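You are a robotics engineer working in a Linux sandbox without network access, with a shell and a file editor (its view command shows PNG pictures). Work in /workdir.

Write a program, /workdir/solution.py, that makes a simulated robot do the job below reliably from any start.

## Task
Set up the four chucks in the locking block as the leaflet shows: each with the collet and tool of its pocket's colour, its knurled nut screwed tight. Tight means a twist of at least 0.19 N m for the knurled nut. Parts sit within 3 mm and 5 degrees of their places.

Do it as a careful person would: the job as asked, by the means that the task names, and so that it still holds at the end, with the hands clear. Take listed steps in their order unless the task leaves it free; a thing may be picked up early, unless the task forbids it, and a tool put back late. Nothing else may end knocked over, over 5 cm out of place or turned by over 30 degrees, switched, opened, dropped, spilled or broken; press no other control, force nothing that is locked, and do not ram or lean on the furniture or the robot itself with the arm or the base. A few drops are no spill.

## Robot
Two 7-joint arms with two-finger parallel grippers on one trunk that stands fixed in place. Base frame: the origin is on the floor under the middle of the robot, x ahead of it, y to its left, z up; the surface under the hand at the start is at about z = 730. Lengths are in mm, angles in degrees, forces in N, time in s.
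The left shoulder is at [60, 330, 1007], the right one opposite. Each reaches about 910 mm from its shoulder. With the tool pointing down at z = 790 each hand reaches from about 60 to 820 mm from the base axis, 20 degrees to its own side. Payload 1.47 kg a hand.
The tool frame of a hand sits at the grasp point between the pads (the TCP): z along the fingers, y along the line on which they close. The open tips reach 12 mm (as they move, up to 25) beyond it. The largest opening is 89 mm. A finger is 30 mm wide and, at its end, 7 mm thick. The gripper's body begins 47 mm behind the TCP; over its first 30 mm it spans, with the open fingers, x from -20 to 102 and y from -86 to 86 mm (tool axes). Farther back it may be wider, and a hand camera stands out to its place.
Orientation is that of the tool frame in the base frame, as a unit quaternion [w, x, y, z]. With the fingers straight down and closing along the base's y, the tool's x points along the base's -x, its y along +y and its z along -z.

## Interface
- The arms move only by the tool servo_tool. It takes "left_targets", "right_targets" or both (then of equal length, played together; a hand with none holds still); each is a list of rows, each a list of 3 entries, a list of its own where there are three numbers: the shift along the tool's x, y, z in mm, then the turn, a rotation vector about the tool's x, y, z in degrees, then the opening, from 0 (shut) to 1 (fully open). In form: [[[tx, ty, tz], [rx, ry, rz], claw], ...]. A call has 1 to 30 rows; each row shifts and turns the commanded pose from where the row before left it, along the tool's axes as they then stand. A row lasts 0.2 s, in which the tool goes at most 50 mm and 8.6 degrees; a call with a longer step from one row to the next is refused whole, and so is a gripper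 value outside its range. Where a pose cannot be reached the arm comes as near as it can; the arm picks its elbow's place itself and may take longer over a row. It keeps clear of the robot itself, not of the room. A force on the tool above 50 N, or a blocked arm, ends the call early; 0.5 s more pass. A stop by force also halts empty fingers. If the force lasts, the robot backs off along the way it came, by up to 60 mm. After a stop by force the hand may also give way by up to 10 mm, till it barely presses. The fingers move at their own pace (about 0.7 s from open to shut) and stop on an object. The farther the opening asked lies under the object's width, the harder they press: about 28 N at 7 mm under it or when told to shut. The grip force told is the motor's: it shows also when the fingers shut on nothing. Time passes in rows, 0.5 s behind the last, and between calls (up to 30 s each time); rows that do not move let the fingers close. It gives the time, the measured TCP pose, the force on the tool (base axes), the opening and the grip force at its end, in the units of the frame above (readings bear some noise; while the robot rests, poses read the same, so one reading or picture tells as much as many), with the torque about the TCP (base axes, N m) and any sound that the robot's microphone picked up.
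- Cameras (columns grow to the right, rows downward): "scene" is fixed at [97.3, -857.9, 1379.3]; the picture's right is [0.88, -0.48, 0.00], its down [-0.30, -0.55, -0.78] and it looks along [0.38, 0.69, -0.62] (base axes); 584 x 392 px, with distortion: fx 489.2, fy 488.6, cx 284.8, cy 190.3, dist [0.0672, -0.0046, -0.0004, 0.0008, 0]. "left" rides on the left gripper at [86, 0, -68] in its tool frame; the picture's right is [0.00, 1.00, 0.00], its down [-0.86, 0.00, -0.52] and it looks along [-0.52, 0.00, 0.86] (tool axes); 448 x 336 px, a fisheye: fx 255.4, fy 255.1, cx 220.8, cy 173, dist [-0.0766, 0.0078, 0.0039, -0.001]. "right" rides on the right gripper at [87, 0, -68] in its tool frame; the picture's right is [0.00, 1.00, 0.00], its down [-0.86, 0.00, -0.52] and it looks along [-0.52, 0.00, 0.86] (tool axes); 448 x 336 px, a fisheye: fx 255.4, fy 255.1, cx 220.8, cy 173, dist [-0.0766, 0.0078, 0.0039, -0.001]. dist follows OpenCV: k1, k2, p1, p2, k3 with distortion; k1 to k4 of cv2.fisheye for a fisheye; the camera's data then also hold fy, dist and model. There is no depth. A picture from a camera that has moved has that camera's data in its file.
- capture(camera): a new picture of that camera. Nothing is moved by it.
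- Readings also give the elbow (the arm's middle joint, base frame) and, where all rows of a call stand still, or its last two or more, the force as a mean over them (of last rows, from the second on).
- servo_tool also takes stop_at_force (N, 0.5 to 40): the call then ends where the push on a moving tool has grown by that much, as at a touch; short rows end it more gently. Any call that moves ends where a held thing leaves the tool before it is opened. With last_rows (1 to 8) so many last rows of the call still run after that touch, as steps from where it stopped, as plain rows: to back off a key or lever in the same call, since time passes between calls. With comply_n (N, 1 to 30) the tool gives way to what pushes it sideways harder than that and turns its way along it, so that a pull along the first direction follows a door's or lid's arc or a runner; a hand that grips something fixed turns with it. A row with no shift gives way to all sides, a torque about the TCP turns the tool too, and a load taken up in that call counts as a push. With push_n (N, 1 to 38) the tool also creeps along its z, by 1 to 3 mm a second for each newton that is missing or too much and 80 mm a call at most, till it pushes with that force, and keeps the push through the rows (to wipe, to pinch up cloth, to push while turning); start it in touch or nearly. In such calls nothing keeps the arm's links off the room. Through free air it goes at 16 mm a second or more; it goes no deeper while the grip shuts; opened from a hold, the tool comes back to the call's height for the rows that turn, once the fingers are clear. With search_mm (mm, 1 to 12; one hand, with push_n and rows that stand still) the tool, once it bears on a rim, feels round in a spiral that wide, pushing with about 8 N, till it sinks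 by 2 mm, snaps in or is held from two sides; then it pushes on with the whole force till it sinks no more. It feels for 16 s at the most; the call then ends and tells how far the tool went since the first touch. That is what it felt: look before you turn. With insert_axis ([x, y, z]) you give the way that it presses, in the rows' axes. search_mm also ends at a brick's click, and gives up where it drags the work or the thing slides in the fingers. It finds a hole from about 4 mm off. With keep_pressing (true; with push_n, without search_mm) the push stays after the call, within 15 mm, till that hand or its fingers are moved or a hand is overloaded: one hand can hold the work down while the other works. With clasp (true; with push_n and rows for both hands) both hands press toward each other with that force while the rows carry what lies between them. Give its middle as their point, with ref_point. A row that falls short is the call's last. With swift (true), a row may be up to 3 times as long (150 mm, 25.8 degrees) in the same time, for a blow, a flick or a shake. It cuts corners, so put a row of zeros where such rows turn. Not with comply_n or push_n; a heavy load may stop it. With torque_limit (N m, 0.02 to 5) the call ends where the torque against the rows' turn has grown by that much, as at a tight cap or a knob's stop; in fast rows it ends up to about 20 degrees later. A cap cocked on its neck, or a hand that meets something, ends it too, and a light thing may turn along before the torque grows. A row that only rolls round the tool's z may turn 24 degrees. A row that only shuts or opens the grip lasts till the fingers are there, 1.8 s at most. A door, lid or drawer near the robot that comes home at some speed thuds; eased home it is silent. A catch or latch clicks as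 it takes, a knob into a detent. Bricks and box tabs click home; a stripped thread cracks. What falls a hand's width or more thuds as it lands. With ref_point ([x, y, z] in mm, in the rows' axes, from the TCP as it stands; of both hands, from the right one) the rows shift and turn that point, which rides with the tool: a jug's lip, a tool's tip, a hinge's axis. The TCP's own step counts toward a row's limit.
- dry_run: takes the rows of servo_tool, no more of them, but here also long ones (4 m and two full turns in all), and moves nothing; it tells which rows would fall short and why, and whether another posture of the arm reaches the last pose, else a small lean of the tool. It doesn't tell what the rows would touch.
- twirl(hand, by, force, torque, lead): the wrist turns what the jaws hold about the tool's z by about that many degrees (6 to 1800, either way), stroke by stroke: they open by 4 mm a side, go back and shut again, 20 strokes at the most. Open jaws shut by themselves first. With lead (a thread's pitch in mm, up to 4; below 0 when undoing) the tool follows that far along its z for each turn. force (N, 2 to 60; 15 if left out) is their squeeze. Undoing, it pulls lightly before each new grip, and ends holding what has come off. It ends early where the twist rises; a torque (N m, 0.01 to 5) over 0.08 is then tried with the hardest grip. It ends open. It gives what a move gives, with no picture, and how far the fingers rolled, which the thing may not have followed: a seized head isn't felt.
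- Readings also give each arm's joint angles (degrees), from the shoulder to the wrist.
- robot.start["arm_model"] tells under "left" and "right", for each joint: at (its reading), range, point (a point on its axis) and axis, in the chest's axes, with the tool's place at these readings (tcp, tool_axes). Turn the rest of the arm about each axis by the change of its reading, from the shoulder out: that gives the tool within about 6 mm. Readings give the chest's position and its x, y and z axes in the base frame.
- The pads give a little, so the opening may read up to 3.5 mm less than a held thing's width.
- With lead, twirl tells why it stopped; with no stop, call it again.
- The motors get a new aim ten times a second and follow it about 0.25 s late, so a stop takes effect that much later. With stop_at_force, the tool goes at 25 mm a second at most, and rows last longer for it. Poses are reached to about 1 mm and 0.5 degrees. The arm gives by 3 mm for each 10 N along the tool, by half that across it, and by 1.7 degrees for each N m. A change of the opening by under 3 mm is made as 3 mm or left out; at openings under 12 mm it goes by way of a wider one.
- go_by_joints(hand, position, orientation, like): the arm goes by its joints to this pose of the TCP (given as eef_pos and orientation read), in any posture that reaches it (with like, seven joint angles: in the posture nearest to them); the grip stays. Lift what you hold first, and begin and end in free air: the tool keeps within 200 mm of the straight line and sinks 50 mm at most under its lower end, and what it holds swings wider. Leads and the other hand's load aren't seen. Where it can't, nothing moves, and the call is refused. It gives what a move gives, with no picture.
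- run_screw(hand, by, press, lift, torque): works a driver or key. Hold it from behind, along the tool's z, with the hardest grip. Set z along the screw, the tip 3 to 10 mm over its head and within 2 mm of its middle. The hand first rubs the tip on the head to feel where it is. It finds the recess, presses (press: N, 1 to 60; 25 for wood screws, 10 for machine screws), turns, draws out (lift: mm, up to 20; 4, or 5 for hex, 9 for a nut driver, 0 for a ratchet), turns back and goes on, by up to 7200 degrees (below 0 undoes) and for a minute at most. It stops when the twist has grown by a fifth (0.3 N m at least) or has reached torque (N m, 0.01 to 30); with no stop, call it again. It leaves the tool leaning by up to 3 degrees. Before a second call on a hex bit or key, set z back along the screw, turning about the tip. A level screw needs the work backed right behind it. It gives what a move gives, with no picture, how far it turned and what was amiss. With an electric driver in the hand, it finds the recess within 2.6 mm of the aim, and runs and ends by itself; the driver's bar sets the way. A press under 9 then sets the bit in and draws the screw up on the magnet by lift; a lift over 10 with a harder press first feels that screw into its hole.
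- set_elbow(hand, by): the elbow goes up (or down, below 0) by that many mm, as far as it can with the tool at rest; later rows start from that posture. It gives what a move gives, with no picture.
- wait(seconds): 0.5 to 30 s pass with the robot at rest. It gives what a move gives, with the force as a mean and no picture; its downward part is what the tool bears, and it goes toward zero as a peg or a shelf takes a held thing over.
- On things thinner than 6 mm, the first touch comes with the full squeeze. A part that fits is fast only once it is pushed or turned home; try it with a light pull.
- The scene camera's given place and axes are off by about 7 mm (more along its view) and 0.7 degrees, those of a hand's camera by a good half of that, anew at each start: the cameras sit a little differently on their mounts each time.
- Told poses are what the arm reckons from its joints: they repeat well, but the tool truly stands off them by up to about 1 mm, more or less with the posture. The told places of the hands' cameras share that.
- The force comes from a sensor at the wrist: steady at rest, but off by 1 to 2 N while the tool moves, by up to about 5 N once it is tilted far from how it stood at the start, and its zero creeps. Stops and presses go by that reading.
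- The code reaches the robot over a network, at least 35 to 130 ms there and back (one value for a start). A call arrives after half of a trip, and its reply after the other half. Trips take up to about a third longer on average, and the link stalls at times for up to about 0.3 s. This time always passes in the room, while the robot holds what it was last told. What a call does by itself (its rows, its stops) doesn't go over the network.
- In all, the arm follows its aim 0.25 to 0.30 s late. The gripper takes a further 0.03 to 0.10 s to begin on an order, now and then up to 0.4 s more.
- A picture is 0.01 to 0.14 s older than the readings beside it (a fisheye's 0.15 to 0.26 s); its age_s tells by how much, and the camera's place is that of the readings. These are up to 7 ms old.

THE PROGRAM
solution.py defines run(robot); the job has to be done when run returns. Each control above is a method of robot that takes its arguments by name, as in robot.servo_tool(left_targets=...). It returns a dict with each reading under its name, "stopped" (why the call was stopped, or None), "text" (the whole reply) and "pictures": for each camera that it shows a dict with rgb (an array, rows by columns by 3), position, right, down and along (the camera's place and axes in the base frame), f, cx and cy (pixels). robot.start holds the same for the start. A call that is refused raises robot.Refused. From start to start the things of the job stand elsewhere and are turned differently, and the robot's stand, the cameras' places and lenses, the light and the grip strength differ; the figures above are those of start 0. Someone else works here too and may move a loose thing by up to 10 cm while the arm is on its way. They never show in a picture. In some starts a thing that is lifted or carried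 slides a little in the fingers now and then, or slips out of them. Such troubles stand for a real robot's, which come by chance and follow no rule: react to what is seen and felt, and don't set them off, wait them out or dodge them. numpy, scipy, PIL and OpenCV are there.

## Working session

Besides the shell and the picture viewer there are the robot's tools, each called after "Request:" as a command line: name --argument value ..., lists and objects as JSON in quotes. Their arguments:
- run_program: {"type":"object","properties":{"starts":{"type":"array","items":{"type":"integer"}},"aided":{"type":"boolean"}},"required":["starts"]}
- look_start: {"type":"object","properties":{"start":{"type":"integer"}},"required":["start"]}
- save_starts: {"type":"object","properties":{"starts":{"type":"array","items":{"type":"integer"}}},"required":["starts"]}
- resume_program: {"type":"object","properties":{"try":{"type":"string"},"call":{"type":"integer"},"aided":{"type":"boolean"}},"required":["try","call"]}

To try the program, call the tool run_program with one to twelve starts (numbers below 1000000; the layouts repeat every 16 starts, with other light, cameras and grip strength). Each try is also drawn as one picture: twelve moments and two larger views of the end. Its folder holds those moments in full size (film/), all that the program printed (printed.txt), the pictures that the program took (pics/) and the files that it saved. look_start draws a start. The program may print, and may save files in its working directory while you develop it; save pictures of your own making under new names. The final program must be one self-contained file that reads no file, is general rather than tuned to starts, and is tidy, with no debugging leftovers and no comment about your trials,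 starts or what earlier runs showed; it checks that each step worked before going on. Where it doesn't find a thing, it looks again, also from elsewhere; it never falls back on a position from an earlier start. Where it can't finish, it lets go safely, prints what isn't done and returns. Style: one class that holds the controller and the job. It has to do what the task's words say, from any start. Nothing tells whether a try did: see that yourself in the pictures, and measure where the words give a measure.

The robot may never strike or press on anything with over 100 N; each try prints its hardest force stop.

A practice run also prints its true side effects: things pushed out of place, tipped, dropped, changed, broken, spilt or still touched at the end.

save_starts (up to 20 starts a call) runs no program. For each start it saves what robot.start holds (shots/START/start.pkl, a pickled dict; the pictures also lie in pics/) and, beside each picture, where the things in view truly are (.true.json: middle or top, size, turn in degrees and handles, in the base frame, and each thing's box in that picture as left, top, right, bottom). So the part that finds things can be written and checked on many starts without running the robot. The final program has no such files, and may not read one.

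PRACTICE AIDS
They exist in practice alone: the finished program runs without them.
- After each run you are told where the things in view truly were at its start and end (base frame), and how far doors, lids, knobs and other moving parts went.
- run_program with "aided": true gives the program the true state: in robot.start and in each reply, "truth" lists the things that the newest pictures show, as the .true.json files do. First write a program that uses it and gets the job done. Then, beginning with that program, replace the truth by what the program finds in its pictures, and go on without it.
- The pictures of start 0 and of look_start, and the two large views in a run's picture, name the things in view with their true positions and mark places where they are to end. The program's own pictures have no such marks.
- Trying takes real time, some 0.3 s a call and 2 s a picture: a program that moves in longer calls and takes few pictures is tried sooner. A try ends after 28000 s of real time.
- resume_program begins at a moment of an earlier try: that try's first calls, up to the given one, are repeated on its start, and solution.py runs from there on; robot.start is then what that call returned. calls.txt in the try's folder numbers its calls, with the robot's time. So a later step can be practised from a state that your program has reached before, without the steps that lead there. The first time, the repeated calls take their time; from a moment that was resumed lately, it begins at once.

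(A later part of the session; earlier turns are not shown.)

```bash
cd /workdir/src; cat s6_job.py
```

```text
    # ------------------------------------------------------------------------------------------ planning

    def reach_costs(self, hand, ground, goals):
        """For many tool poses: what it costs the arm to be there and to rise from there, infinite if it can't."""
        joints, reached = self.postures(hand, goals)
        reached &= self.arm_room(hand, ground, joints)[1] > 0
        if reached.any():
            reached[reached] = self.postures(hand, raised(goals[reached], 110), joints[reached])[1]
        return np.where(reached, strain(joints), np.inf)

    def taking_costs(self, ground, grasps, width):
        """For many grasps: what it costs to have the hand there, and the opening to come with."""
        askew, cost = np.abs(grasps[:, 2, 1]), np.full(len(grasps), np.inf)
        able = (askew < 0.3) & (grasps[:, 2, 2] < -0.35)
        if able.any():
            room = hand_room(ground, grasps[able], (width, width + 9))
            # Thin things are pinched with the fingertips right down on what they lie on.
            least = np.where((width < 15) & (grasps[able, 2, 2] < -0.98), -2.5, 1)
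            cost[able] = np.where(room > least, 3 * np.maximum(2 - room, 0), np.inf)
        if np.isinf(cost).all():
            return cost, None
        roomy = hand_room(ground, grasps, (width + 20,)) > 2
        crowded = room_over(ground.wide, grasps, finger_points(round(width + 9))) < 4
        return cost + 4 * ~roomy + 4 * crowded + 20 * askew + 12 * (1 + grasps[:, 2, 2]), width + np.where(roomy, 20, 9)

    def misgivings(self, hand, grasps):
        """For many grasps: a cost for being like one that has failed."""
        cost = np.zeros(len(grasps))
        for failed in self.failures:
            near = np.linalg.norm((grasps - failed.grasp)[:, :3, 3], axis=1) < 30
            cost += near * (12 * (turn_angles(grasps, failed.grasp) < 35) + 4 * (hand == failed.hand))
        return cost

    def plan(self, part, seats, most_slant=105):
        """The best way to take a part to one of some seats, or None."""
        ground, reach, best = terrain(self.leaflet, self.others(part)), {}, Record(cost=np.inf)
        # The turns about the part's axis begin with the one at which the fingers close along a level line.
        turns = turns_about_z(0 if is_standing(part) else np.degrees(np.arctan2(part.pose[2, 1], part.pose[2, 0])))
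        apart = np.subtract.outer(np.arange(24), np.arange(24))

        def reaching(key, goals):
            if key not in reach:
                reach[key] = self.reach_costs(key[0], ground, goals)
            return reach[key]

        for base, slant, frame in grips(part.model):
            if base >= best.cost or abs(slant) > most_slant or not seats:
                continue
            grasps = part.pose @ turns @ frame
            taking, openings = self.taking_costs(ground, grasps, grip_width(part.model))
            for hand, (k, seat) in product(SIDES, enumerate(seats)) if np.isfinite(taking).any() else ():
                cost = base + taking + reaching((hand, slant), grasps) + self.misgivings(hand, grasps)
                cost += 3 * (hand in self.parked)
                if cost.min() + seat.cost >= best.cost:
                    continue
                places = seat.pose @ turns @ frame
                giving = letting_go(ground, part.model, seat, places)[0]
                if np.isfinite(giving).any():
                    cost = cost[:, None] + giving + reaching((hand, slant, k), places)
                    cost += np.where(apart % 12 * seat.keyed, np.inf, np.abs((apart + 12) % 24 - 12) / 8)
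                    i, j = np.unravel_index(cost.argmin(), cost.shape)
                    if cost[i, j] < best.cost:
                        best = Record(cost=cost[i, j], hand=hand, part=part, seat=seat, grasp=grasps[i],
                                      opening=openings[i], slant=slant)
        return best if np.isfinite(best.cost) else None

    def placing(self, seats):
        """The best of some seats for the held part as it now lies in the fingers, with its pose there, or None."""
        load, ground, best = self.load, self.ground(), Record(cost=np.inf)
        for seat in seats:
            goals = seat.pose @ turns_about_z()[::12 if seat.keyed else 1]
            places = goals @ inverse(load.hold)
            cost, drop = letting_go(ground, load.part.model, seat, places, slack=3.0)
            cost += self.reach_costs(load.hand, ground, places) + turn_angles(places, self.tool(load.hand)) / 120
            if cost.min() < best.cost:
                best = Record(cost=cost.min(), seat=seat, goal=goals[cost.argmin()], drop=drop[cost.argmin()])
        return best if np.isfinite(best.cost) else None

    def final_seats(self, part):
        """The places in the block that are ready for a part."""
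        kind, colour = part.model
        return [Record(pose=pose((x, y, KINDS[kind].seat)), pocket=k, final=True, keyed=kind == 'chuck',
                       drop=KINDS[kind].drop, cost=0.0)
                for k, (x, y) in enumerate(POCKETS)
                if len(self.stacks[k]) == list(KINDS).index(kind) and colour in (None, k)]

    def free_spots(self, part):
        """Open places on the board, apart from where a part is."""
        height = terrain(self.leaflet, self.others(part)).far
        return [spot for spot in grid((-100, -135), (80, 0, -80, -160, -240, -320), [0])
                if height[map_cells(spot)] < 1 and np.linalg.norm((spot - patch_of(part))[:2]) > 30]

    def standing_seats(self, part):
        """Free places where a part can be stood upright, to be taken anew."""
        kind, height = part.model[0], terrain(self.leaflet, self.others(part)).wide
        holes = {'chuck': [(x, y, STAND_TOP - 48.4, STAND_TOP) for x, y in STAND_HOLES]
                 + [(x, y, KINDS['chuck'].seat + 5, BLOCK_TOP + 5) for x, y in POCKETS],
                 'tool': [(*RACK_HOLES[part.model[1] or 0], 0, RACK[4])]}
        if kind not in holes:
            return [spare_seat(pose(spot)) for spot in self.free_spots(part)]
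        return [spare_seat(pose(hole[:3])) for hole in np.array(holes[kind], float)
                if height[map_cells(hole)] <= hole[3] + 1 and np.linalg.norm(hole[:3] - part.pose[:3, 3]) > 20]

    def lying_seats(self, part):
        """Open places where a part can be laid on its side; with its top toward the robot it is easiest to take."""
        radius, middle = max(r for r, _, _ in OUTLINES[part.model]), UP * length_of(part.model) / 2
        return [spare_seat(pose(spot + radius * UP, yaw * UP) @ turned('y', 90) @ pose(-middle), 4.0, cost)
                for spot in self.free_spots(part)[::-2] for yaw, cost in ((180, 0), (90, 8), (270, 8), (0, 16))]

    def inverted_seats(self, part):
        """Open places for a short part that stands on its head and has no room to be turned over where it is."""
        if part.pose[2, 2] > -0.7 or part.model[0] not in ('nut', 'collet') or patch_of(part)[0] < -90:
            return []
        return [spare_seat(pose(spot + length_of(part.model) * UP) @ turned('y', 180)) for spot in self.free_spots(part)]

    def plan_for(self, part):
        """The best next move for a part: to its seat or to a spare place, or that of a part in its way."""
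        finals = self.final_seats(part)
        direct = self.plan(part, finals, {'chuck': 60, 'nut': 15}.get(part.model[0], 105))
        if direct and (direct.cost < 45 or part.model[0] == 'tool'):
            return direct
        spares = self.standing_seats(part)
        while move := self.plan(part, spares):
            kept, part.pose = part.pose, move.seat.pose
            onward = self.plan(part, finals, 15)
            part.pose = kept
            if onward:
                return direct if direct and direct.cost < move.cost + 15 else move
            spares = [seat for seat in spares if seat is not move.seat]
        if direct is None and not is_standing(part):
            direct = self.plan(part, self.lying_seats(part), 150) or self.plan(part, self.inverted_seats(part), 180)
        return direct or self.plan_clearing(part)

    def plan_clearing(self, part):
        """A move that takes a loose neighbour out of the way of a part, or None."""
        for other in sorted(self.others(part), key=lambda other: np.linalg.norm(patch_of(other) - patch_of(part))):
            if not other.seated and np.linalg.norm(patch_of(other) - patch_of(part)) < 90:
                spares = [seat for seat in self.standing_seats(other)
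                          if np.linalg.norm(seat.pose[:3, 3] - patch_of(part)) > 100]
                if move := self.plan(other, spares):
                    return move
        return None

    def plan_nudge(self, part):
        """The best stroke that moves a part which can't be taken as it lies, or None."""
        ground, best = terrain(self.leaflet, self.others(part)), Record(cost=np.inf)
        found = list(strokes(ground, part))
        for hand in SIDES if found else ():
            cost, firsts, lasts = map(np.array, zip(*found))
            cost += self.misgivings(hand, firsts) + self.reach_costs(hand, ground, firsts) / 2
            cost += self.reach_costs(hand, ground, lasts) / 2
            if cost.min() < best.cost:
                best = Record(cost=cost.min(), hand=hand, grasp=firsts[cost.argmin()], last=lasts[cost.argmin()])
        return best if np.isfinite(best.cost) else None

    # ------------------------------------------------------------------------------------------ taking

    def nudge(self, part):
        """Roll or push a part a little way with the shut fingers."""
        stroke = self.plan_nudge(part)
        if stroke is None:
            raise RuntimeError('no hand can get at the %s' % name_of(part))
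        hand, first = stroke.hand, stroke.grasp
        self.log('nudge', part, hand, stroke.cost, first[:3, 3], stroke.last[:3, 3], first[:3, 1])
        self.failures.append(stroke)
        above = raised(first, max(25 - hand_room(self.ground(), first[None], (0,))[0], 30))
        self.travel(hand, raised(above, 40))
        self.set_fingers(hand, 0.0)
        self.line_up(hand, above, 0.8)
        self.lower(hand, first, 7.0, 2.0)
        self.lower(hand, pose((stroke.last - first)[:3, 3]) @ self.tool(hand), 15.0)
        self.require_free(self.glide(hand, raised(self.tool(hand), (above - first)[2, 3] + 40), 10.0))

    def track(self, part, hand):
        """Put a part's pose right by a look from where the hand is, and give the change; raises if it isn't there."""
        view = self.read(self.snap(hand))
        stage(view, self.others(part))
        slack = np.array((1, 1, 0.1, 0, 0, 1) if is_standing(part) else (1, 1, 0.5, 1, 1, 1))
        near, far = polish(part, [view], slack, reaches=(2, 2)), polish(part, [view], 2 * slack, reaches=(6, 4, 3, 2))
        fit, share = far if far[1] > near[1] + 0.12 else near
        self.log('track', part, fit, share, *support(fit, [view]))
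        if share < PRESENT_SHARE:
            raise RuntimeError('the %s is no longer where it was' % name_of(part))
        change, part.pose = fit.pose @ inverse(part.pose), fit.pose
        return change

    def take(self, move):
        """Pick a part up, and check that it is in the fingers."""
        hand, part, grasp = move.hand, move.part, move.grasp
        width, ground = grip_width(part.model), self.ground()
        above = max(18 - hand_room(ground, grasp[None], (width,))[0], 20)
        self.travel(hand, raised(grasp, max(above, top_of(part) + 40 - grasp[2, 3])))
        self.set_fingers(hand, move.opening)
        grasp = self.track(part, hand) @ grasp
        self.line_up(hand, raised(grasp, self.tool(hand)[2, 3] - grasp[2, 3]), 0.8)
        touched = self.lower(hand, grasp, 4.0, 5.0)
        grasp = self.track(part, hand) @ grasp
        if touched and self.tool(hand)[2, 3] > grasp[2, 3] + 3:
            raise RuntimeError('the fingers met something over the %s' % name_of(part))
        if not touched:
            self.line_up(hand, grasp, 0.8)
            if width < 15 and not is_standing(part):
                self.lower(hand, raised(grasp, -3), 2.5, 0.5)
        self.set_fingers(hand, 0.0)
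        self.log('shut', part)
        if not -4 < self.width(hand) - width < 3:
            self.set_fingers(hand, move.opening)
            raise RuntimeError('the fingers did not close on the %s' % name_of(part))
        self.load = Record(hand=hand, part=part, hold=squared(inverse(self.tool(hand)) @ part.pose))
        rise = 12 - room_over(self.ground().wide, part.pose[None], skin_of(part.model, 4.0))[0]
        # A part that is taken from the side may swing down as it rises.
        rise += pivot_of(part, self.tool(hand))[2] * (1 - abs(part.pose[2, 2]))
        self.require_free(self.glide(hand, raised(self.tool(hand), max(rise, 25)), 10.0))
        self.check_load()

    def holds_load(self):
        return self.width(self.load.hand) > grip_width(self.load.part.model) - 4

    def check_load(self):
        """Put the pose of the held part right by a new view; gives that view and whether the part has slid far."""
        load = self.load
        view = self.read(self.snap(load.hand))
        if not self.holds_load():
            raise RuntimeError('the %s has left the fingers' % name_of(load.part))
        stage(view, self.others(load.part))
        load.part.pose = view.tool @ load.hold
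        fit = with_slots(fit_in_hand(load.part, view), [view], trust=0.8)
        self.log('hold', load.part, fit, polish(fit, [view], np.full(6, 0.01), reaches=(2,))[1])
        slid = part_gap(fit, load.part) > 4 or np.linalg.norm(turn_between(fit.pose, load.part.pose)) > 12
        load.part.pose, load.hold = fit.pose, inverse(view.tool) @ fit.pose
        return view, slid

    # ------------------------------------------------------------------------------------------ placing

    def seat_shift(self, seat, view):
        """By how much a view shows a seat to lie off where the arm reckons it to be."""
        if seat.final and self.stacks[seat.pocket]:
            base = self.stacks[seat.pocket][:2][-1]
            stage(view, self.others(base))
            return (polish(base, [view], (1, 1, 0, 0, 0, 0), reaches=(3, 2, 1.5))[0].pose - base.pose)[:3, 3]
        stage(view, self.parts)
        contour = fixture_contour()
        rows, columns, _ = pixels_in_sight(view, contour[:, :3])
        shown = view.depth[rows, columns] > np.linalg.norm(contour[:, :3] - view.eye[:3, 3], axis=1) - 8
        near = np.linalg.norm((contour[:, :3] - seat.pose[:3, 3])[:, :2], axis=1) < 100
        points, *edges = matched_edges(view, contour[shown & near], 3)
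        shift = least_squares(lambda shift: np.append(edge_misses(view, points + (*shift, 0), *edges), shift),
                              np.zeros(2), loss='cauchy', f_scale=0.6).x
        return np.append(shift, 0)

    def hover(self, seats):
        """Carry the held part over the best of some seats; gives the placing, put right by a look from there."""
        load = self.load
        for _ in range(3):
            place = self.placing(seats)
            if place is None:
                raise RuntimeError('the hand cannot place the %s as it holds it' % name_of(load.part))
            place.above = 12 - room_over(self.ground().wide, place.goal[None], skin_of(load.part.model, 4.0))[0]
            self.travel(load.hand, raised(place.goal, place.above) @ inverse(load.hold))
            view, slid = self.check_load()
            if not slid:
                shift = self.seat_shift(place.seat, view)
                self.log('shift', load.part, shift)
                place.goal = pose(shift) @ place.goal
                return place
        raise RuntimeError('the %s keeps sliding in the fingers' % name_of(load.part))

    def insert(self, place):
        """Lower the held part into its seat, trying round about where it catches; gives how far short it stays."""
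        load = self.load
        hand, kind = load.hand, KINDS[load.part.model[0]]

        def tool_at(goal, height):
            return raised(goal, height) @ inverse(load.hold)

        def shortfall():
            return (self.tool(hand) @ load.hold - place.goal)[2, 3]

        mouth = kind.mouth if place.seat.final else place.above - 9
        self.line_up(hand, tool_at(place.goal, place.above), 0.8)
        if self.lower(hand, tool_at(place.goal, mouth), kind.push, 4.0):
            return shortfall()
        across = unit(self.tool(hand)[:3, 1] * (1, 1, 0))
        tries = TURNED_TRIES if place.seat.keyed else SHIFTED_TRIES
        for x, y, turn in tries if place.seat.final or mouth > 15 else tries[:1]:
            goal = pose(x * np.cross(across, -UP) + y * across) @ place.goal @ turned('z', turn)
            if shortfall() < mouth - 1:
                self.require_free(self.glide(hand, raised(self.tool(hand), mouth - shortfall())))
            self.line_up(hand, tool_at(goal, mouth))
            touched = self.lower(hand, tool_at(goal, place.drop or -3), kind.push, 1.5)
            self.call('wait', seconds=0.5)
            self.log('down', load.part, (x, y, turn), touched, shortfall())
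            if shortfall() > self.leeway(place, kind.home) and not (x or y or turn) and self.check_load()[1]:
                break
            if shortfall() < self.leeway(place, kind.home) or not self.holds_load():
                break
        return shortfall()

    @staticmethod
    def leeway(place, limit):
        """How far short of a seat a part may stay."""
        return max(limit if place.seat.final else min(limit, place.above - 20), place.drop + 2)

    def put(self, seats):
        """Bring the held part to one of some seats and let it go there; gives that seat."""
        hand, part = self.load.hand, self.load.part
        for _ in range(3):
            place = self.hover(seats)
            short = self.insert(place)
            askew = angle_between((self.tool(hand) @ self.load.hold)[:3, 2], place.goal[:3, 2])
            if short < self.leeway(place, KINDS[part.model[0]].caught) and askew < 12 and self.holds_load():
                self.let_go()
                part.pose = place.goal
                return place.seat
            self.require_free(self.glide(hand, raised(self.tool(hand), max(place.above - short, 15)), 10.0))
            self.check_load()
        raise RuntimeError('the %s does not go into its place' % name_of(part))

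    def let_go(self):
        hand, part = self.load.hand, self.load.part
        part.pose, self.load = self.tool(hand) @ self.load.hold, None
        self.set_fingers(hand, grip_width(part.model) + 9)

    def withdraw(self, hand):
        """Raise a hand till it is clear of all under it."""
        rise = 15 - hand_room(self.ground(), self.tool(hand)[None], (0, self.width(hand)))[0]
        if rise > 0:
            self.require_free(self.glide(hand, raised(self.tool(hand), max(rise, 30)), 10.0))

    def sits_right(self, part, hand):
        """Whether a look from where the hand is shows a part at the place and height where it should be."""
        view = self.read(self.snap(hand))
        stage(view, self.others(part))
        fit, share = polish(part, [view], (0.4, 0.4, 3, 1, 1, 1), reaches=(6, 4, 3, 2))
        score, sight = support(fit, [view])
        self.log('check', part, fit, share, score, sight)
        return part_gap(fit, part) < 3.2 and share > PRESENT_SHARE and sight > 50 and score > 0.05 * sight

    def stack_up(self, part, seat):
        part.pose, part.seated = seat.pose, True
        self.stacks[seat.pocket].append(part)

    def tighten(self, pocket):
        """Screw a nut down till its twist is reached, and see that it has gone down."""
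        nut, ground = self.stacks[pocket][-1], self.ground()
        goals = pose((*POCKETS[pocket], TWIRL_HEIGHTS[0])) @ turns_about_z() @ turned('y', 180)
        costs = {hand: self.reach_costs(hand, ground, goals) + self.misgivings(hand, goals) + 5 * (hand in self.parked)
                 + turn_angles(goals, self.tool(hand)) / 60 for hand in SIDES}
        hand = min(costs, key=lambda hand: costs[hand].min())
        goal = goals[costs[hand].argmin()]
        self.failures.append(Record(hand=hand, grasp=goal))
        self.travel(hand, raised(goal, 80))
        self.set_fingers(hand, grip_width(nut.model) + 16)
        shift = pose(self.seat_shift(Record(final=True, pocket=pocket), self.read(self.snap(hand))))
        goal = shift @ goal
        self.line_up(hand, raised(goal, 80), 0.8)
        if self.lower(hand, goal, 5.0, 5.0):
            raise RuntimeError('the fingers met something over the nut')
        for height in TWIRL_HEIGHTS:
            self.line_up(hand, raised(goal, height - goal[2, 3]) @ turned('z', turn_between(goal, self.tool(hand))[2]))
            reply = self.call('twirl', hand=hand, by=360 * (height - TWIRL_FLOOR) / THREAD_LEAD, force=20,
                              torque=NUT_TWIST, lead=THREAD_LEAD)
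            self.log('twirl', nut, reply['stopped'], reply.get('fingers rolled'), self.tool(hand)[2, 3])
            self.opening[hand] = self.width(hand)
            if reply['stopped']:
                break
        nut.pose = shift @ pose((*POCKETS[pocket], KINDS['nut'].seat - NUT_TRAVEL))
        self.withdraw(hand)
        self.tight[pocket] = self.sits_right(nut, hand) and 'rose to the torque' in str(reply['stopped'])

    # ------------------------------------------------------------------------------------------ the job

    def search(self, point=None):
        """Look for the missing parts: first round a point where one was lost, then over the whole table."""
        views = []
        if point is not None:
            views = self.close_views(np.append(point[:2], 50), 4)
            self.review(views)
        for turn, hand in product((0, 90, -90), sorted(SIDES, key=lambda hand: hand in self.parked)):
            if self.missing():
                views += [self.read(view) for view in self.table_views(hand, turn)]
                self.review(views)

    def inspect(self, part):
        """A part as it is seen from close by: the same with its pose put right, one found there anew, or None."""
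        point = patch_of(part)
        views = self.close_views(point, 2, target=part)
        if is_standing(part) and self.confirm(part, views):
            return part
        for count in (4, 6):
            views = self.close_views(point, count, views, part)
            self.review(views, point)
            near = [other for other in self.parts if other.model == part.model and other.sure and not other.seated
                    and np.linalg.norm(patch_of(other) - point) < 25]
            if near or part.model in self.missing():
                break
        return near[0] if near else None

    def advance(self, part):
        """Make one move that brings a part nearer to its seat."""
        part = self.inspect(part)
        if part is None:
            return
        for seat in self.final_seats(part):
            if part_gap(part, moved(part, seat.pose)) < 2.2:
                return self.stack_up(part, seat)
        tried = sum(np.linalg.norm(failed.grasp[:3, 3] - patch_of(part)) < 50 for failed in self.failures)
        move = self.plan_for(part)
        if move is None or (tried % 4 == 3 and self.plan_nudge(part)):
            return self.nudge(part)
        self.log('plan', move.part, move)
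        self.failures.append(move)
        self.take(move)
        seat = self.put(self.final_seats(move.part) if move.seat.final else [move.seat])
        self.withdraw(move.hand)
        if not seat.final or self.sits_right(move.part, move.hand):
            self.failures.pop()
            if seat.final:
                self.stack_up(move.part, seat)

    def stand_aside(self):
        self.put(self.standing_seats(self.load.part))

    def carry_aside(self):
        """Bring the held part, however it lies in the fingers, over a free spot of the board."""
        hand = self.load.hand
        for spot in self.free_spots(self.load.part):
            goal = pose(spot + 120 * UP - (self.tool(hand) @ self.load.hold)[:3, 3]) @ self.tool(hand)
            if self.overhead(hand, raised(goal, -100), -np.inf):
                return self.travel(hand, goal)

    def put_aside(self):
        """Free the hand of its load: stand it in a spare place, or else lower it till it touches and let it go."""
        for way in (self.stand_aside, self.carry_aside):
            if self.load and self.holds_load():
                self.succeeds(way)
        if self.load and self.holds_load():
            self.lower(self.load.hand, raised(self.tool(self.load.hand), -300), 5.0, 5.0)
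            self.let_go()

    def recover(self):
        """After a move that failed: get the hands free and clear, and look for what has left them."""
        lost = self.load
        self.put_aside()
        self.load, point = None, lost and self.tool(lost.hand)[:3, 3]
        for hand in SIDES:
            self.withdraw(hand)
        if lost:
            self.parts = self.others(lost.part)
        if self.jolted and self.leaflet is not None:
            for hand in SIDES:
                self.calibrate(hand, self.site_views(hand), 0.01)
            self.jolted = False
        if lost:
            self.search(point)

    def succeeds(self, step, *arguments):
        try:
            step(*arguments)
        except (RuntimeError, ValueError, LookupError, cv2.error, self.robot.Refused) as trouble:
            print('Trouble:', trouble)
            return False
        return True

    def attempt(self, step, *arguments):
        """Take a step, and recover from what goes wrong in it; tells whether nothing did."""
        if self.succeeds(step, *arguments):
            return True
        if not self.succeeds(self.recover):
            self.succeeds(self.recover)
        return False

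    def urgency(self, part, troubles):
        """A key to sort by: first what gave no trouble, lies close to the block, stands upright, is near the hand."""
        patch = patch_of(part)
        return (sum(np.linalg.norm(patch - spot) < 25 for spot in troubles),
                is_standing(part) or abs(patch[0]) > 90 or abs(patch[1]) > 200,
                not is_standing(part), self.nearer_hand(patch) in self.parked)

    def fit_all(self, kind):
        """Seat the four parts of one kind."""
        troubles, sought = [], []
        for _ in range(24):
            if self.missing() and sought.count(self.missing()) < 2:
                sought.append(self.missing())
                self.attempt(self.search)
            ready = [part for part in self.parts if part.model[0] == kind and not part.seated and self.final_seats(part)]
            if not ready:
                return
            part = min(ready, key=lambda part: self.urgency(part, troubles))
            spot = patch_of(part)
            if not self.attempt(self.advance, part):
                troubles.append(spot)

    def tighten_all(self):
        for _, pocket in product(range(3), range(len(POCKETS))):
            if len(self.stacks[pocket]) == len(KINDS) and not self.tight[pocket]:
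                self.attempt(self.tighten, pocket)

    def report(self):
        """Print what isn't done."""
        for colour, stack, tight in zip(COLOURS, self.stacks, self.tight):
            if len(stack) < len(KINDS):
                print('Not done: the %s pocket lacks its %s.' % (colour, ', '.join(list(KINDS)[len(stack):])))
            elif not tight:
                print('Not done: the nut in the %s pocket is not known to be tight.' % colour)
        if all(self.tight):
            print('All four chucks are set up and their nuts are tight.')

    def run(self):
        if self.attempt(self.survey):
            for kind in KINDS:
                self.checkpoint(kind)
                self.fit_all(kind)
            self.checkpoint('tighten')
            self.tighten_all()
        for hand in SIDES:
            if hand not in self.parked:
                self.attempt(self.park, hand)
        self.report()


def run(robot):
    ChuckSetter(robot).run()
```

```bash
cd /workdir/src; cat s2_see.py s3_fine.py
```

```text
def fixture_contour():
    """The edges of the fixtures' tops, as points with tangents."""
    pieces = []
    for x0, x1, y0, y1, z, _, _ in (BOARD, BLOCK, STAND, STRIP, RACK):
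        pieces += [line((x, y0, z), (x, y1, z), (y1 - y0) // 16) for x in (x0, x1)]
        pieces += [line((x0, y, z), (x1, y, z), (x1 - x0) // 12) for y in (y0, y1)]
    for x, y in POCKETS:
        rim = circle((x, y, BLOCK_TOP), 15.8, 24)
        pieces += [rim[np.abs(rim[:, 0]) < 12], line((-29, y - 17, BLOCK_TOP), (-29, y + 17, BLOCK_TOP), 6)]
        pieces += [line((-31, y + side, BLOCK_TOP), (-37, y + side, BLOCK_TOP), 2) for side in (-20, 20)]
    pieces += [circle((x, y, STAND_TOP), 16.2, 12) for x, y in STAND_HOLES]
    return np.vstack(pieces)


def fixture_backdrop(view, leaflet):
    """For each pixel, how far off the bare table, fixture or leaflet is, and what it looks like there."""
    origin = view.eye[:3, 3]
    rays = view.rays.reshape(-1, 3) @ view.eye[:3, :3].T.astype(np.float32) + np.float32(1e-9)
    depth = np.float32(TABLE_TOP - origin[2]) / np.minimum(rays[:, 2], -0.05)
    look = np.full(len(rays), TABLE, np.uint8)
    for box in FIXTURES:
        skin = box_skin((box[0], box[2], TABLE_TOP), (box[1], box[3], box[4]), 60)
        near = np.flatnonzero(cv2.dilate(hull_mask(view, [skin]).astype(np.uint8), None, iterations=2))
        distance, on_top = cast_on_box(box, origin, rays[near])
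        first = distance < depth[near]
        depth[near[first]], look[near[first]] = distance[first], np.where(on_top[first], box[5], box[6])
    x, y, z = (origin.astype(np.float32) + depth[:, None] * rays).T
    (x0, y0), (x1, y1) = TABLE_EDGES
    look[(x < x0 + 5) | (x > x1) | (y < y0 + 5) | (y > y1 - 5)] = UNKNOWN
    for holes, top, radius, inside in ((POCKETS, BLOCK_TOP, 15.8, BLACK), (STAND_HOLES, STAND_TOP, 16.2, UNKNOWN),
                                       (STRIP_HOLES, STRIP[4], 10.7, FLANK), (RACK_HOLES, RACK[4], 6, UNKNOWN)):
        level = np.flatnonzero(np.abs(z - top) < 0.1)
        for hole in holes:
            look[level[np.hypot(x[level] - hole[0], y[level] - hole[1]) < radius]] = inside
    for colour, (_, middle) in enumerate(POCKETS):
        look[(np.abs(y - middle) < 20) & (np.abs(x + 35) < 6) & (z > BLOCK_TOP - 30) & (z < BLOCK_TOP + 1)] = colour
    if leaflet is not None:
        local, heading = carried(inverse(leaflet), origin), rays @ leaflet[:3, :3].astype(np.float32)
        distance = -local[0] / np.maximum(heading[:, 0], 1e-3)
        across, up = local[1] + distance * heading[:, 1], local[2] + distance * heading[:, 2]
        met = (distance > 0) & (distance < depth) & (np.abs(across) < LEAFLET.width / 2 + 5) & (up < LEAFLET.length)
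        depth[met], look[met] = distance[met], UNKNOWN
    return depth.reshape(view.clear.shape), look.reshape(view.clear.shape)


def sprite(view, part):
    """The pixels round a part in a view, with its depth and look at each."""
    cloud = carried(part.pose, skin_of(part.model, 8.0))
    where = np.nonzero(cv2.dilate(hull_mask(view, [cloud]).astype(np.uint8), None))
    eye = inverse(part.pose) @ view.eye
    return (where,) + cast_on_part(part.model, eye[:3, 3], view.rays[where] @ eye[:3, :3].T, part.slots_known)


def tints(rgb, wood):
    """Brightness and two hue ratios of colours, as logarithms and against the colour of the board."""
    ratio = np.log((rgb + np.float32(12)) / (np.float32(wood) + 12))
    return ratio @ np.array([[1 / 3, 1, 0], [1 / 3, -1, 1], [1 / 3, 0, -1]], np.float32)


def make_view(hand, picture, width):
    """A picture with its lens, the told place of its camera and the pixels that the fingers leave clear."""
    rgb = np.ascontiguousarray(picture['rgb'], np.uint8)
    mount = pose(picture['position'])
    mount[:3, :3] = Rotation.from_matrix(np.column_stack([picture[k] for k in ('right', 'down', 'along')])).as_matrix()
    lens = (picture['f'], picture['fy']), (picture['cx'], picture['cy']), tuple(picture['dist'])
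    smooth = (cv2.GaussianBlur(rgb.astype(np.float32), (0, 0), 0.8) * 256).astype(np.uint16)
    return Record(hand=hand, rgb=rgb, smooth=smooth, mount=mount, lens=lens, width=width,
                  rays=lens_rays(lens, rgb.shape[:2]))


def clear_pixels(view, tool, margin):
    """Where a picture shows neither the hand's own fingers nor the dark rim of the lens."""
    clouds = [carried(tool, box_skin(low, high, 12)) for low, high in finger_boxes(view.width)]
    hidden = hull_mask(view, clouds).astype(np.uint8)
    hidden[-12:] = 1
    hidden[view.rays[..., 2] < 0.52] = 1
    hidden[0] = hidden[:, [0, -1]] = 1
    return 1 - cv2.dilate(hidden, None, iterations=margin)


def likeness(view, wood):
    """For each material, ten times the log likelihood of each pixel."""
    tint = np.moveaxis(tints(view.smooth / np.float32(256), wood), -1, 0)
    density = np.full((UNKNOWN + 1,) + view.clear.shape, 1, np.float32)
    for material, middle, spread in TINTS:
        square = sum(((t - m) / s) ** 2 for t, m, s in zip(tint, middle, spread))
        density[material] += (1 + square / 6) ** -4.5 / np.float32(np.prod(spread))
    return (10 * np.log(density)).astype(np.int8)


def stage(view, parts):
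    """Set how strongly each pixel speaks for each material of a part, over the fixtures and the given parts."""
    depth, look = view.bare_depth.copy(), view.bare_look.copy()
    sprites = {}
    for part in parts:
        key = part.pose.tobytes()
        where, distance, met = sprites[key] = view.sprites.get(key) or sprite(view, part)
        first = distance < depth[where]
        depth[where], look[where] = np.where(first, distance, depth[where]), np.where(first, met, look[where])
    expected = view.like[:TABLE].max(0) - FULL_EVIDENCE
    for shift in ((0, 0), (2, 0), (-2, 0), (0, 2), (0, -2)):
        expected = np.maximum(expected, np.take_along_axis(view.like, np.roll(look, shift, (0, 1))[None], 0)[0])
    view.evidence = np.maximum(view.like[:TABLE] - expected, -FULL_EVIDENCE)
    view.open_to = np.where((look != UNKNOWN) & (view.clear > 0), depth + 3, 0).astype(np.float16)
    view.depth, view.sprites = depth.astype(np.float16), sprites


def pixels_in_sight(view, points):
    """Rows and columns of points, and whether the view has anything to say about each."""
    columns, rows = np.moveaxis(np.rint(project(view, points)).astype(np.int32), -1, 0)
    rows, columns = rows.clip(0, view.clear.shape[0] - 1), columns.clip(0, view.clear.shape[1] - 1)
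    offset = points - view.eye[:3, 3]
    return rows, columns, np.einsum('...k,...k', offset, offset) < view.open_to[rows, columns].astype(np.float32) ** 2


@lru_cache(None)
def aspects(model, count=200):
    """What is seen of a part from every third degree off its axis: points, their materials and the area of each."""
    length, step = length_of(model), 0.5 if model[0] == 'tool' else 1.0
    radius = max(r for r, _, _ in OUTLINES[model])
    reach = np.hypot(radius, length / 2)
    plane = grid(np.arange(-reach, reach, step), np.arange(step / 2 - radius, radius, step), [200])
    points, materials, areas = [], [], []
    for angle in range(0, 181, 3):
        frame = pose(UP * length / 2) @ turned('y', angle)
        origins, rays = carried(frame, plane), np.tile(-frame[:3, 2], (len(plane), 1))
        depth, look = cast_on_part(model, origins, rays, slots=False)
        met = np.flatnonzero(look != UNKNOWN)
        chosen = met[(np.arange(count) * 0.618034 % 1 * len(met)).astype(int)]
        points.append((origins + depth.clip(0, 400)[:, None] * rays)[chosen] - UP * PATCH_HEIGHT[model[0]])
        materials.append(look[chosen])
        areas.append(len(met) * step * step / count)
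    return np.float32(points), np.array(materials), np.array(areas)


def weigh(model, patches, axes, views, count=200):
    """For many placings of a part: the area that speaks for it less that against it, and the area in sight."""
    points, materials, areas = aspects(model)
    score, sight, total = np.zeros(len(axes)), np.zeros(len(axes)), 1e-9
    for view in views:
        toward = unit(view.eye[:3, 3] - patches)
        aspect = np.rint(angle_between(toward, axes) / 3).astype(int)
        side = unit(np.cross(axes, toward))
        frames = np.stack([np.cross(side, axes), side, axes], 1)
        rows, columns, seen = pixels_in_sight(view, points[aspect, :count] @ frames + patches[:, None])
        weight = 1 / max(np.linalg.norm(view.eye[:3, 3] - patches[0]), 150)
        area = weight * areas[aspect] * points.shape[1] / count
        score += area * (view.evidence[materials[aspect, :count], rows, columns] * seen).sum(1) / FULL_EVIDENCE
        sight += area * seen.sum(1)
        total += weight
    return score / total, sight / total


def best_views(views, point, count):
    """The nearest views in which neither the fingers nor a fixture hide a point."""
    showing = []
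    for view in views:
        row, column, _ = pixels_in_sight(view, point + 8 * UP)
        distance = np.linalg.norm(view.eye[:3, 3] - point - 8 * UP)
        if view.clear[row, column] and view.bare_depth[row, column] > distance - 3:
            showing.append((distance, view))
    return [view for _, view in sorted(showing, key=lambda pair: pair[0])[:count]]


def map_cells(points):
    """The cells of a height map in which points lie."""
    cells = ((points[..., :2] - MAP_CORNER.astype(points.dtype)) / MAP_CELL + 0.5).astype(np.int32)
    return cells[..., 0].clip(0, MAP_SHAPE[0] - 1), cells[..., 1].clip(0, MAP_SHAPE[1] - 1)


@lru_cache(None)
def fixture_map():
    """The heights of the table and the fixtures, with their holes open."""
    x, y = (np.indices(MAP_SHAPE).T * MAP_CELL + MAP_CORNER).T
    height = np.full(MAP_SHAPE, TABLE_TOP, np.float32)
    for x0, x1, y0, y1, top, _, _ in FIXTURES:
        height[(x >= x0) & (x <= x1) & (y >= y0) & (y <= y1) & (height < top)] = top
    for holes, radius in ((POCKETS, 17.5), (STAND_HOLES, 17.5), (STRIP_HOLES, 12), (RACK_HOLES, 8)):
        for hole in holes:
            height[np.hypot(x - hole[0], y - hole[1]) < radius] = 0
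    return height


@lru_cache(None)
def table_map():
    """The cells of a height map that lie on the table."""
    places = np.moveaxis(np.indices(MAP_SHAPE), 0, -1) * MAP_CELL + MAP_CORNER
    return ((places > TABLE_EDGES[0]) & (places < TABLE_EDGES[1])).all(-1)


def height_over_fixtures(points):
    """How far a cloud of points (or each of many) could sink till it meets the table or a fixture."""
    return (points[..., 2] - fixture_map()[map_cells(points)]).min(-1)


def merit(model, patches, axes, views, count=200):
    """How well many placings of a part fit the views, less a charge for sinking into a fixture or floating."""
    score, sight = weigh(model, patches, axes, views, count)
    side = unit(np.cross(axes, (0.01, 0.02, 1)) + (1e-3, 0, 0))
    skin = (skin_of(model, 8.0) - UP * PATCH_HEIGHT[model[0]]) * (0.9, 0.9, 1)
    gap = height_over_fixtures(skin @ np.stack([np.cross(side, axes), side, axes], 1) + patches[:, None])
    return score - sight * np.minimum(0.02 * np.maximum(-2 - gap, 0) + 0.01 * np.maximum(gap - 4, 0), 0.3)


def climb(model, patch, axis, views, shift, lean, rounds=10):
    """Improve a part's placing by random tries in ever finer steps."""
    random = np.random.default_rng(0)
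    for step in np.geomspace(1, 0.15, rounds):
        noise = random.normal(size=(24, 6)) * step
        noise = np.vstack([np.zeros(6), noise, -noise])
        patches, axes = patch + noise[:, :3] * shift, unit(axis + noise[:, 3:] * np.radians(lean))
        elite = np.argsort(-merit(model, patches, axes, views, 200 if step < 0.4 else 80))[:7]
        patch, axis = patches[elite].mean(0), unit(axes[elite].mean(0))
    return patch, axis


def new_part(model, patch, axis):
    frame = pose_along(patch - PATCH_HEIGHT[model[0]] * axis, axis)
    return Record(model=model, pose=frame, slots_known=False, seated=False, sure=False)


def patch_of(part):
    return carried(part.pose, UP * PATCH_HEIGHT[part.model[0]])


def support(part, views):
    """The area that speaks for a part where it is believed to be, and the area in sight."""
    return [value[0] for value in weigh(part.model, patch_of(part)[None], part.pose[None, :3, 2], views)]


@lru_cache(None)
def directions(count=90):
    """Unit vectors spread evenly over the sphere."""
    z, angle = np.linspace(1, -1, count), np.arange(count) * 2.399963
    return np.column_stack([np.sqrt(1 - z * z) * np.cos(angle), np.sqrt(1 - z * z) * np.sin(angle), z])


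def fit_at(model, seed, views):
    """The best pose of a part with its patch near a point."""
    axes = directions()
    axes = axes[np.argsort(-weigh(model, np.tile(seed, (len(axes), 1)), axes, views, 80)[0])]
    other = axes[angle_between(axes, axes[0]) > 60][0]
    starts = ((UP, 7.0, 0.0), (axes[0], 6.0, 14.0), (other, 6.0, 14.0))
    patches, axes = np.stack([climb(model, seed, axis, views, *steps) for axis, *steps in starts], 1)
    best = np.argmax(merit(model, patches, axes, views) * (1.05, 1, 1))
    return new_part(model, patches[best], axes[best])


def seeds(materials, views):
    """For each material, the points over the table at which the views agree in showing it."""
    xs, ys = [np.arange(low, high, 5) for low, high in zip(*TABLE_EDGES)]
    floor = grid(xs[xs < 300], ys, [0])
    floor[:, 2] = ndimage.grey_closing(fixture_map(), 21)[map_cells(floor)]
    lifts = np.array([5, 13, 21, 29, 44, 56])
    points = (floor + lifts[:, None, None] * UP).astype(np.float32)
    votes, voters = np.zeros((len(materials),) + points.shape[:2], np.float32), np.full(points.shape[:2], 0.5)
    for view in views:
        rows, columns, seen = pixels_in_sight(view, points)
        votes += (view.evidence[:, rows, columns][materials] > FULL_EVIDENCE / 2) * seen
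        voters += seen
    found = {}
    for material, vote in zip(materials, votes):
        share = (vote / voters * (voters > 2)).reshape(len(lifts), -1, len(ys))
        share = ndimage.gaussian_filter(share, (0, 1, 1) if material != BLACK else (0, 2, 2))
        peaks = np.flatnonzero((share == ndimage.maximum_filter(share, (3, 7, 7))) & (share > 0.15))
        peaks = peaks[np.argsort(-share.ravel()[peaks])][:16 if material == BLACK else 3]
        found[material] = points.reshape(-1, 3)[peaks].astype(float)
    return found


@lru_cache(None)
def rims_of(model, slots):
    """The circles at the corners of a part's outline, and the edges of a chuck's slots."""
    rims = np.vstack([circle(z * UP, r, int(2 * r) + 8) for r, z in sorted({v[:2] for v in OUTLINES[model]}) if r > 2])
    if model[0] != 'chuck' or not slots:
        return rims
    rims = rims[(np.hypot(rims[:, 0], rims[:, 1]) < 17) | (np.abs(rims[:, 1]) > SLOT_HALF_WIDTH)]
    walls = [line((x * 15, y * SLOT_HALF_WIDTH, z), (x * 21, y * SLOT_HALF_WIDTH, z), 4)
             for x, y, z in product((1, -1), (1, -1), (48.4, 64.4))]
    walls += [line((x * 21.5, y * SLOT_HALF_WIDTH, z), (x * 21.5, y * SLOT_HALF_WIDTH, z + 5), 2)
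              for x, y, z in product((1, -1), (1, -1), (48.4, 59.4))]
    return np.vstack([rims] + walls)


def contour_of(part, view):
    """The rims and flanks of a part that a view shows, as points with tangents in the site."""
    eye = (inverse(part.pose) @ view.eye)[:3, 3]
    pieces, outline = [rims_of(part.model, part.slots_known)], OUTLINES[part.model]
    for (r0, z0, _), (r1, z1, _) in zip(outline, outline[1:]):
        if z1 - z0 > 3:
            cosine = (r0 + (r1 - r0) / (z1 - z0) * (eye[2] - z0)) / (np.hypot(eye[0], eye[1]) + 1e-9)
            for side in (1, -1) if abs(cosine) < 1 else ():
                angle = np.arctan2(eye[1], eye[0]) + side * np.arccos(cosine)
                radial = np.array([np.cos(angle), np.sin(angle), 0])
                pieces.append(line(r0 * radial + z0 * UP, r1 * radial + z1 * UP, int((z1 - z0) / 3)))
    contour = np.vstack(pieces)
    if part.model[0] == 'chuck' and part.slots_known:
        contour = contour[(np.abs(contour[:, 0]) < 21.6) | (np.abs(contour[:, 1]) > SLOT_HALF_WIDTH)]
    distance = np.linalg.norm(contour[:, :3] - eye, axis=1)
    shown = cast_on_part(part.model, eye, unit(contour[:, :3] - eye), part.slots_known)[0] > distance - 1.5
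    contour = np.hstack([carried(part.pose, contour[:, :3]), contour[:, 3:] @ part.pose[:3, :3].T])
    rows, columns, _ = pixels_in_sight(view, contour[:, :3])
    return contour[shown & (view.clear[rows, columns] > 0) & (view.depth[rows, columns] > distance - 5)]


def moved(part, frame):
    return Record(**{**vars(part), 'pose': frame})


def polish(part, views, slack, axes=None, reaches=(4, 3, 2, 1.5)):
    """Fit a part's pose to the edges in views, and tell which share of its contour has an edge on it.

    Slack is how far the pose may be off: three shifts and three turns, in the given axes or the site's.
    """
    pivot = pose(patch_of(part))
    pivot[:3, :3] = np.eye(3) if axes is None else axes[:3, :3]
    first, slack = inverse(pivot) @ part.pose, np.array(slack, float)
    values, share = np.zeros(6), 0.0

    def change(values):
        return pivot @ pose(values[:3] * slack[:3], values[3:] * slack[3:])

    for reach in reaches:
        contours = [contour_of(part, view) for view in views]
        matches = [(view, *matched_edges(view, contour, reach)) for view, contour in zip(views, contours) if len(contour)]
        if not matches:
            break
        back = inverse(change(values))

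        def misses(values):
            shift = change(values) @ back
            return np.concatenate([edge_misses(view, carried(shift, points), *rest) for view, points, *rest in matches])

        miss = misses(values)
        slopes = np.column_stack([(misses(values + step) - miss) / 0.01 for step in np.eye(6) * 0.01])
        step = np.zeros(6)
        for _ in range(5):
            weights = 0.5 / (1 + ((miss + slopes @ step) / (0.3 * reach)) ** 2)
            step = -np.linalg.solve(slopes.T * weights @ slopes + np.eye(6), slopes.T * weights @ miss + values)
        values = values + step
        part = moved(part, change(values) @ first)
        share = np.sum(np.exp(-(miss + slopes @ step) ** 2)) / sum(map(len, contours))
    return part, share


def slot_scores(part, view, angles):
    """For some turns of a chuck about its axis: how well the edges of its flange agree with a view's."""
    band = np.vstack([circle(z * UP, 26, 16)[:, :3] for z in (46, 67)])
    zone = hull_mask(view, [carried(part.pose, band)]) & (view.clear > 0)
    if zone.sum() < 50:
        return np.zeros(len(angles))
    left, top, width, height = cv2.boundingRect(cv2.dilate(zone.astype(np.uint8), None, iterations=3))
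    box = np.s_[top:top + height, left:left + width]

    def slopes(shade, blur):
        slope = np.stack(np.gradient(cv2.GaussianBlur(shade, (0, 0), blur)))
        return slope / np.maximum(np.hypot(*slope) / 0.15, 1) * zone[box]

    seen, scores = slopes(np.log(view.rgb[box].mean(2) + 12), 1.0), []
    for angle in angles:
        eye = inverse(part.pose @ turned('z', angle)) @ view.eye
        depth, look = cast_on_part(part.model, eye[:3, 3], view.rays[box].reshape(-1, 3) @ eye[:3, :3].T)
        look = np.where(depth < view.depth[box].ravel() + 3, look, view.bare_look[box].ravel())
        drawn = slopes(SHADES[look].reshape(height, width), 1.3)
        scores.append(np.sum(drawn * (seen - drawn / 4)))
    return np.array(scores)


def with_slots(part, views, trust=0.0):
    """The part with, if it is a chuck, the turn of its slots worked out; trust favours the turn that it has."""
    if part.model[0] != 'chuck':
        return part
    angles = np.arange(-88, 90, 4)
    scores = sum(slot_scores(part, view, angles) for view in views) - trust * np.minimum(np.abs(angles) / 12, 1)
    part = Record(**{**vars(part), 'pose': part.pose @ turned('z', angles[scores.argmax()]), 'slots_known': True})
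    return polish(part, views, (1, 1, 0.1, 0, 0, 3), part.pose, (2, 1.5))[0]


def set_down(part, axis):
    """The part with the given axis, its patch where it was, lowered onto the fixtures."""
    frame = pose_along(patch_of(part) - PATCH_HEIGHT[part.model[0]] * axis, axis, part.pose[:3, 0] + 0.01 * part.pose[:3, 1])
    frame[2, 3] -= height_over_fixtures(carried(frame, skin_of(part.model) * (0.85, 0.85, 1)))
    return moved(part, frame)


def settle(part, views, seats, hops=0):
    """The pose near a part's rough one that fits the views best, and how well; a standing or seated one is favoured.

    While the fit is poor, up to so many random hops from the best pose so far are tried as well.
    """
    fits, random = [], np.random.default_rng(0)

    def consider(start, slack=(4, 4, 4, 15, 15, 15), reaches=(4, 3, 2, 1.5), favour=1.0):
        fit, share = polish(start, views, slack, reaches=reaches)
        score, sight = support(fit, views)
        fits.append((share * favour * (1 + score / (sight + 1)), fit, share * favour))
        fits.sort(key=lambda entry: -entry[0])

    axes = [part.pose[:3, 2]]
    if part.model[0] == 'nut':
        axes += [-part.pose[:3, 2], -UP] + [carried(turned(a, t), UP) for a in 'xy' for t in (27, -27)]
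    elif part.model[0] == 'chuck':
        axes += [-part.pose[:3, 2]]
    for axis in axes:
        consider(new_part(part.model, patch_of(part), axis))
    for rest in [set_down(part, UP)] + [moved(part, seat.pose) for seat in seats]:
        if np.linalg.norm(patch_of(rest) - patch_of(part)) < 10:
            consider(rest, (4, 4, 0.3, 0, 0, 0), favour=1.12)
    for k in range(hops):
        if fits[0][2] > 0.5:
            break
        base = fits[k % 2][1]
        axis = unit((base.pose[:3, 2] if k % 3 else UP) + 0.3 * random.normal(size=3))
        consider(new_part(part.model, patch_of(base) + 4 * random.normal(size=3), axis), reaches=(8, 5, 3, 1.5))
    return fits[0][1:]


def edge_maps(view):
    """For each of eight directions, how clearly an edge runs that way within two pixels of each pixel."""
    shade = np.log(view.smooth.mean(2, dtype=np.float32) / 256 + 12)
    down, right = np.gradient(shade)
    across = [np.abs(down * np.cos(angle) - right * np.sin(angle)) for angle in np.arange(8) * np.pi / 8]
    return np.stack([cv2.dilate(np.minimum(slope / 0.06, 1), None, iterations=2) for slope in across]) * view.clear


def pivot_of(part, tool):
    """The point of a held part, in its own frame, about which it may swing between the pads."""
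    pads = carried(inverse(part.pose) @ tool, 10 * UP)
    return min((handle.pivot * UP for handle in HANDLES[part.model[0]]), key=lambda point: np.linalg.norm(point - pads))


def slides(part, view, count=10):
    """The poses, turned and shifted between the pads, at which a held part's contour meets the most edges."""
    kind, edges, found = KINDS[part.model[0]], edge_maps(view), []
    grip = pose(carried(part.pose, pivot_of(part, view.tool)))
    grip[:3, :3] = view.tool[:3, :3]
    shifts = grid(np.arange(-9, 10, 1.5), [0], np.arange(-9, 16, 1.5)) @ grip[:3, :3].T
    for turn in range(-kind.swing, kind.swing + 1, 4):
        start = moved(part, grip @ turned('y', turn) @ inverse(grip) @ part.pose)
        contour = contour_of(start, view)
        dx, dy = (project(view, contour[:, :3] + 0.1 * contour[:, 3:]) - project(view, contour[:, :3])).T
        rows, columns, _ = pixels_in_sight(view, contour[:, :3] + shifts[:, None])
        score = (edges[np.rint(np.arctan2(dy, dx) * 8 / np.pi).astype(int) % 8, rows, columns] - 0.4).sum(1)
        found += [(score[k], moved(part, pose(shifts[k]) @ start.pose)) for k in np.argsort(-score)[:6]]
    chosen = []
    for _, slid in sorted(found, key=lambda pair: -pair[0]):
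        if len(chosen) < count and all(part_gap(slid, other) > 3 for other in chosen):
            chosen.append(slid)
    return chosen


def fit_in_hand(part, view):
    """A held part as it is believed to be, unless a view shows that it has slid in the fingers."""
    pivot, usual_sight = pivot_of(part, view.tool), support(part, [view])[1]

    def rated(start, slack, reaches, doubt):
        fit, share = polish(start, [view], slack, view.tool, reaches)
        count, (score, sight) = len(contour_of(fit, view)), support(fit, [view])
        slide = np.linalg.norm(carried(fit.pose, pivot) - carried(part.pose, pivot))
        # Only a chuck is heavy enough to swing freely between the pads, and no part swings up by itself.
        sinks = (fit.pose[2, 2] - part.pose[2, 2]) * (pivot[2] - length_of(part.model) / 2) > 0
        stiffness = 0.001 if part.model[0] == 'chuck' else 0.005 if sinks else 0.02
        doubt *= 0.12 + 0.012 * slide + stiffness * min(angle_between(fit.pose[:3, 2], part.pose[:3, 2]), 20)
        return share * count / (count + 15) + 0.25 * score / (max(sight, usual_sight) + 20) - doubt, fit

    rivals = [rated(part, (0.15, 0.5, 0.15, 0.5, 0.1, 1), (3, 2), 0)]
    rivals += [rated(start, (1, 0.5, 1.5, 0.5, 2, 2), (6, 3, 2), 1) for start in [part] + slides(part, view)]
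    return max(rivals, key=lambda rival: rival[0])[1]


def part_gap(a, b):
    """How far the ends of two placings of a part lie apart."""
    ends = UP * [[0], [max(length_of(a.model), 40)]]
    return np.linalg.norm(carried(a.pose, ends) - carried(b.pose, ends), axis=1).max()


@lru_cache(None)
def core_of(model):
    """A map by height and radius of what lies well inside a part's material."""
    section = np.zeros((101, 31), np.uint8)
    cv2.fillPoly(section, [np.rint(np.array(OUTLINES[model])[:, :2] + (0, 2)).astype(np.int32)], 1)
    return cv2.erode(section, None, iterations=2)


def coincide(a, b):
    """Whether two parts would fill the same room."""
    for first, second in ((a, b), (b, a)):
        x, y, z = carried(inverse(second.pose) @ first.pose, skin_of(first.model, 4.0)).T
        if core_of(second.model)[(z + 2.5).astype(int).clip(0, 100), (np.hypot(x, y) + 0.5).astype(int).clip(0, 30)].sum() > 5:
            return True
    return a.model == b.model and np.linalg.norm(patch_of(a) - patch_of(b)) < 15


def is_standing(part):
    return angle_between(part.pose[:3, 2], UP) < 2
```

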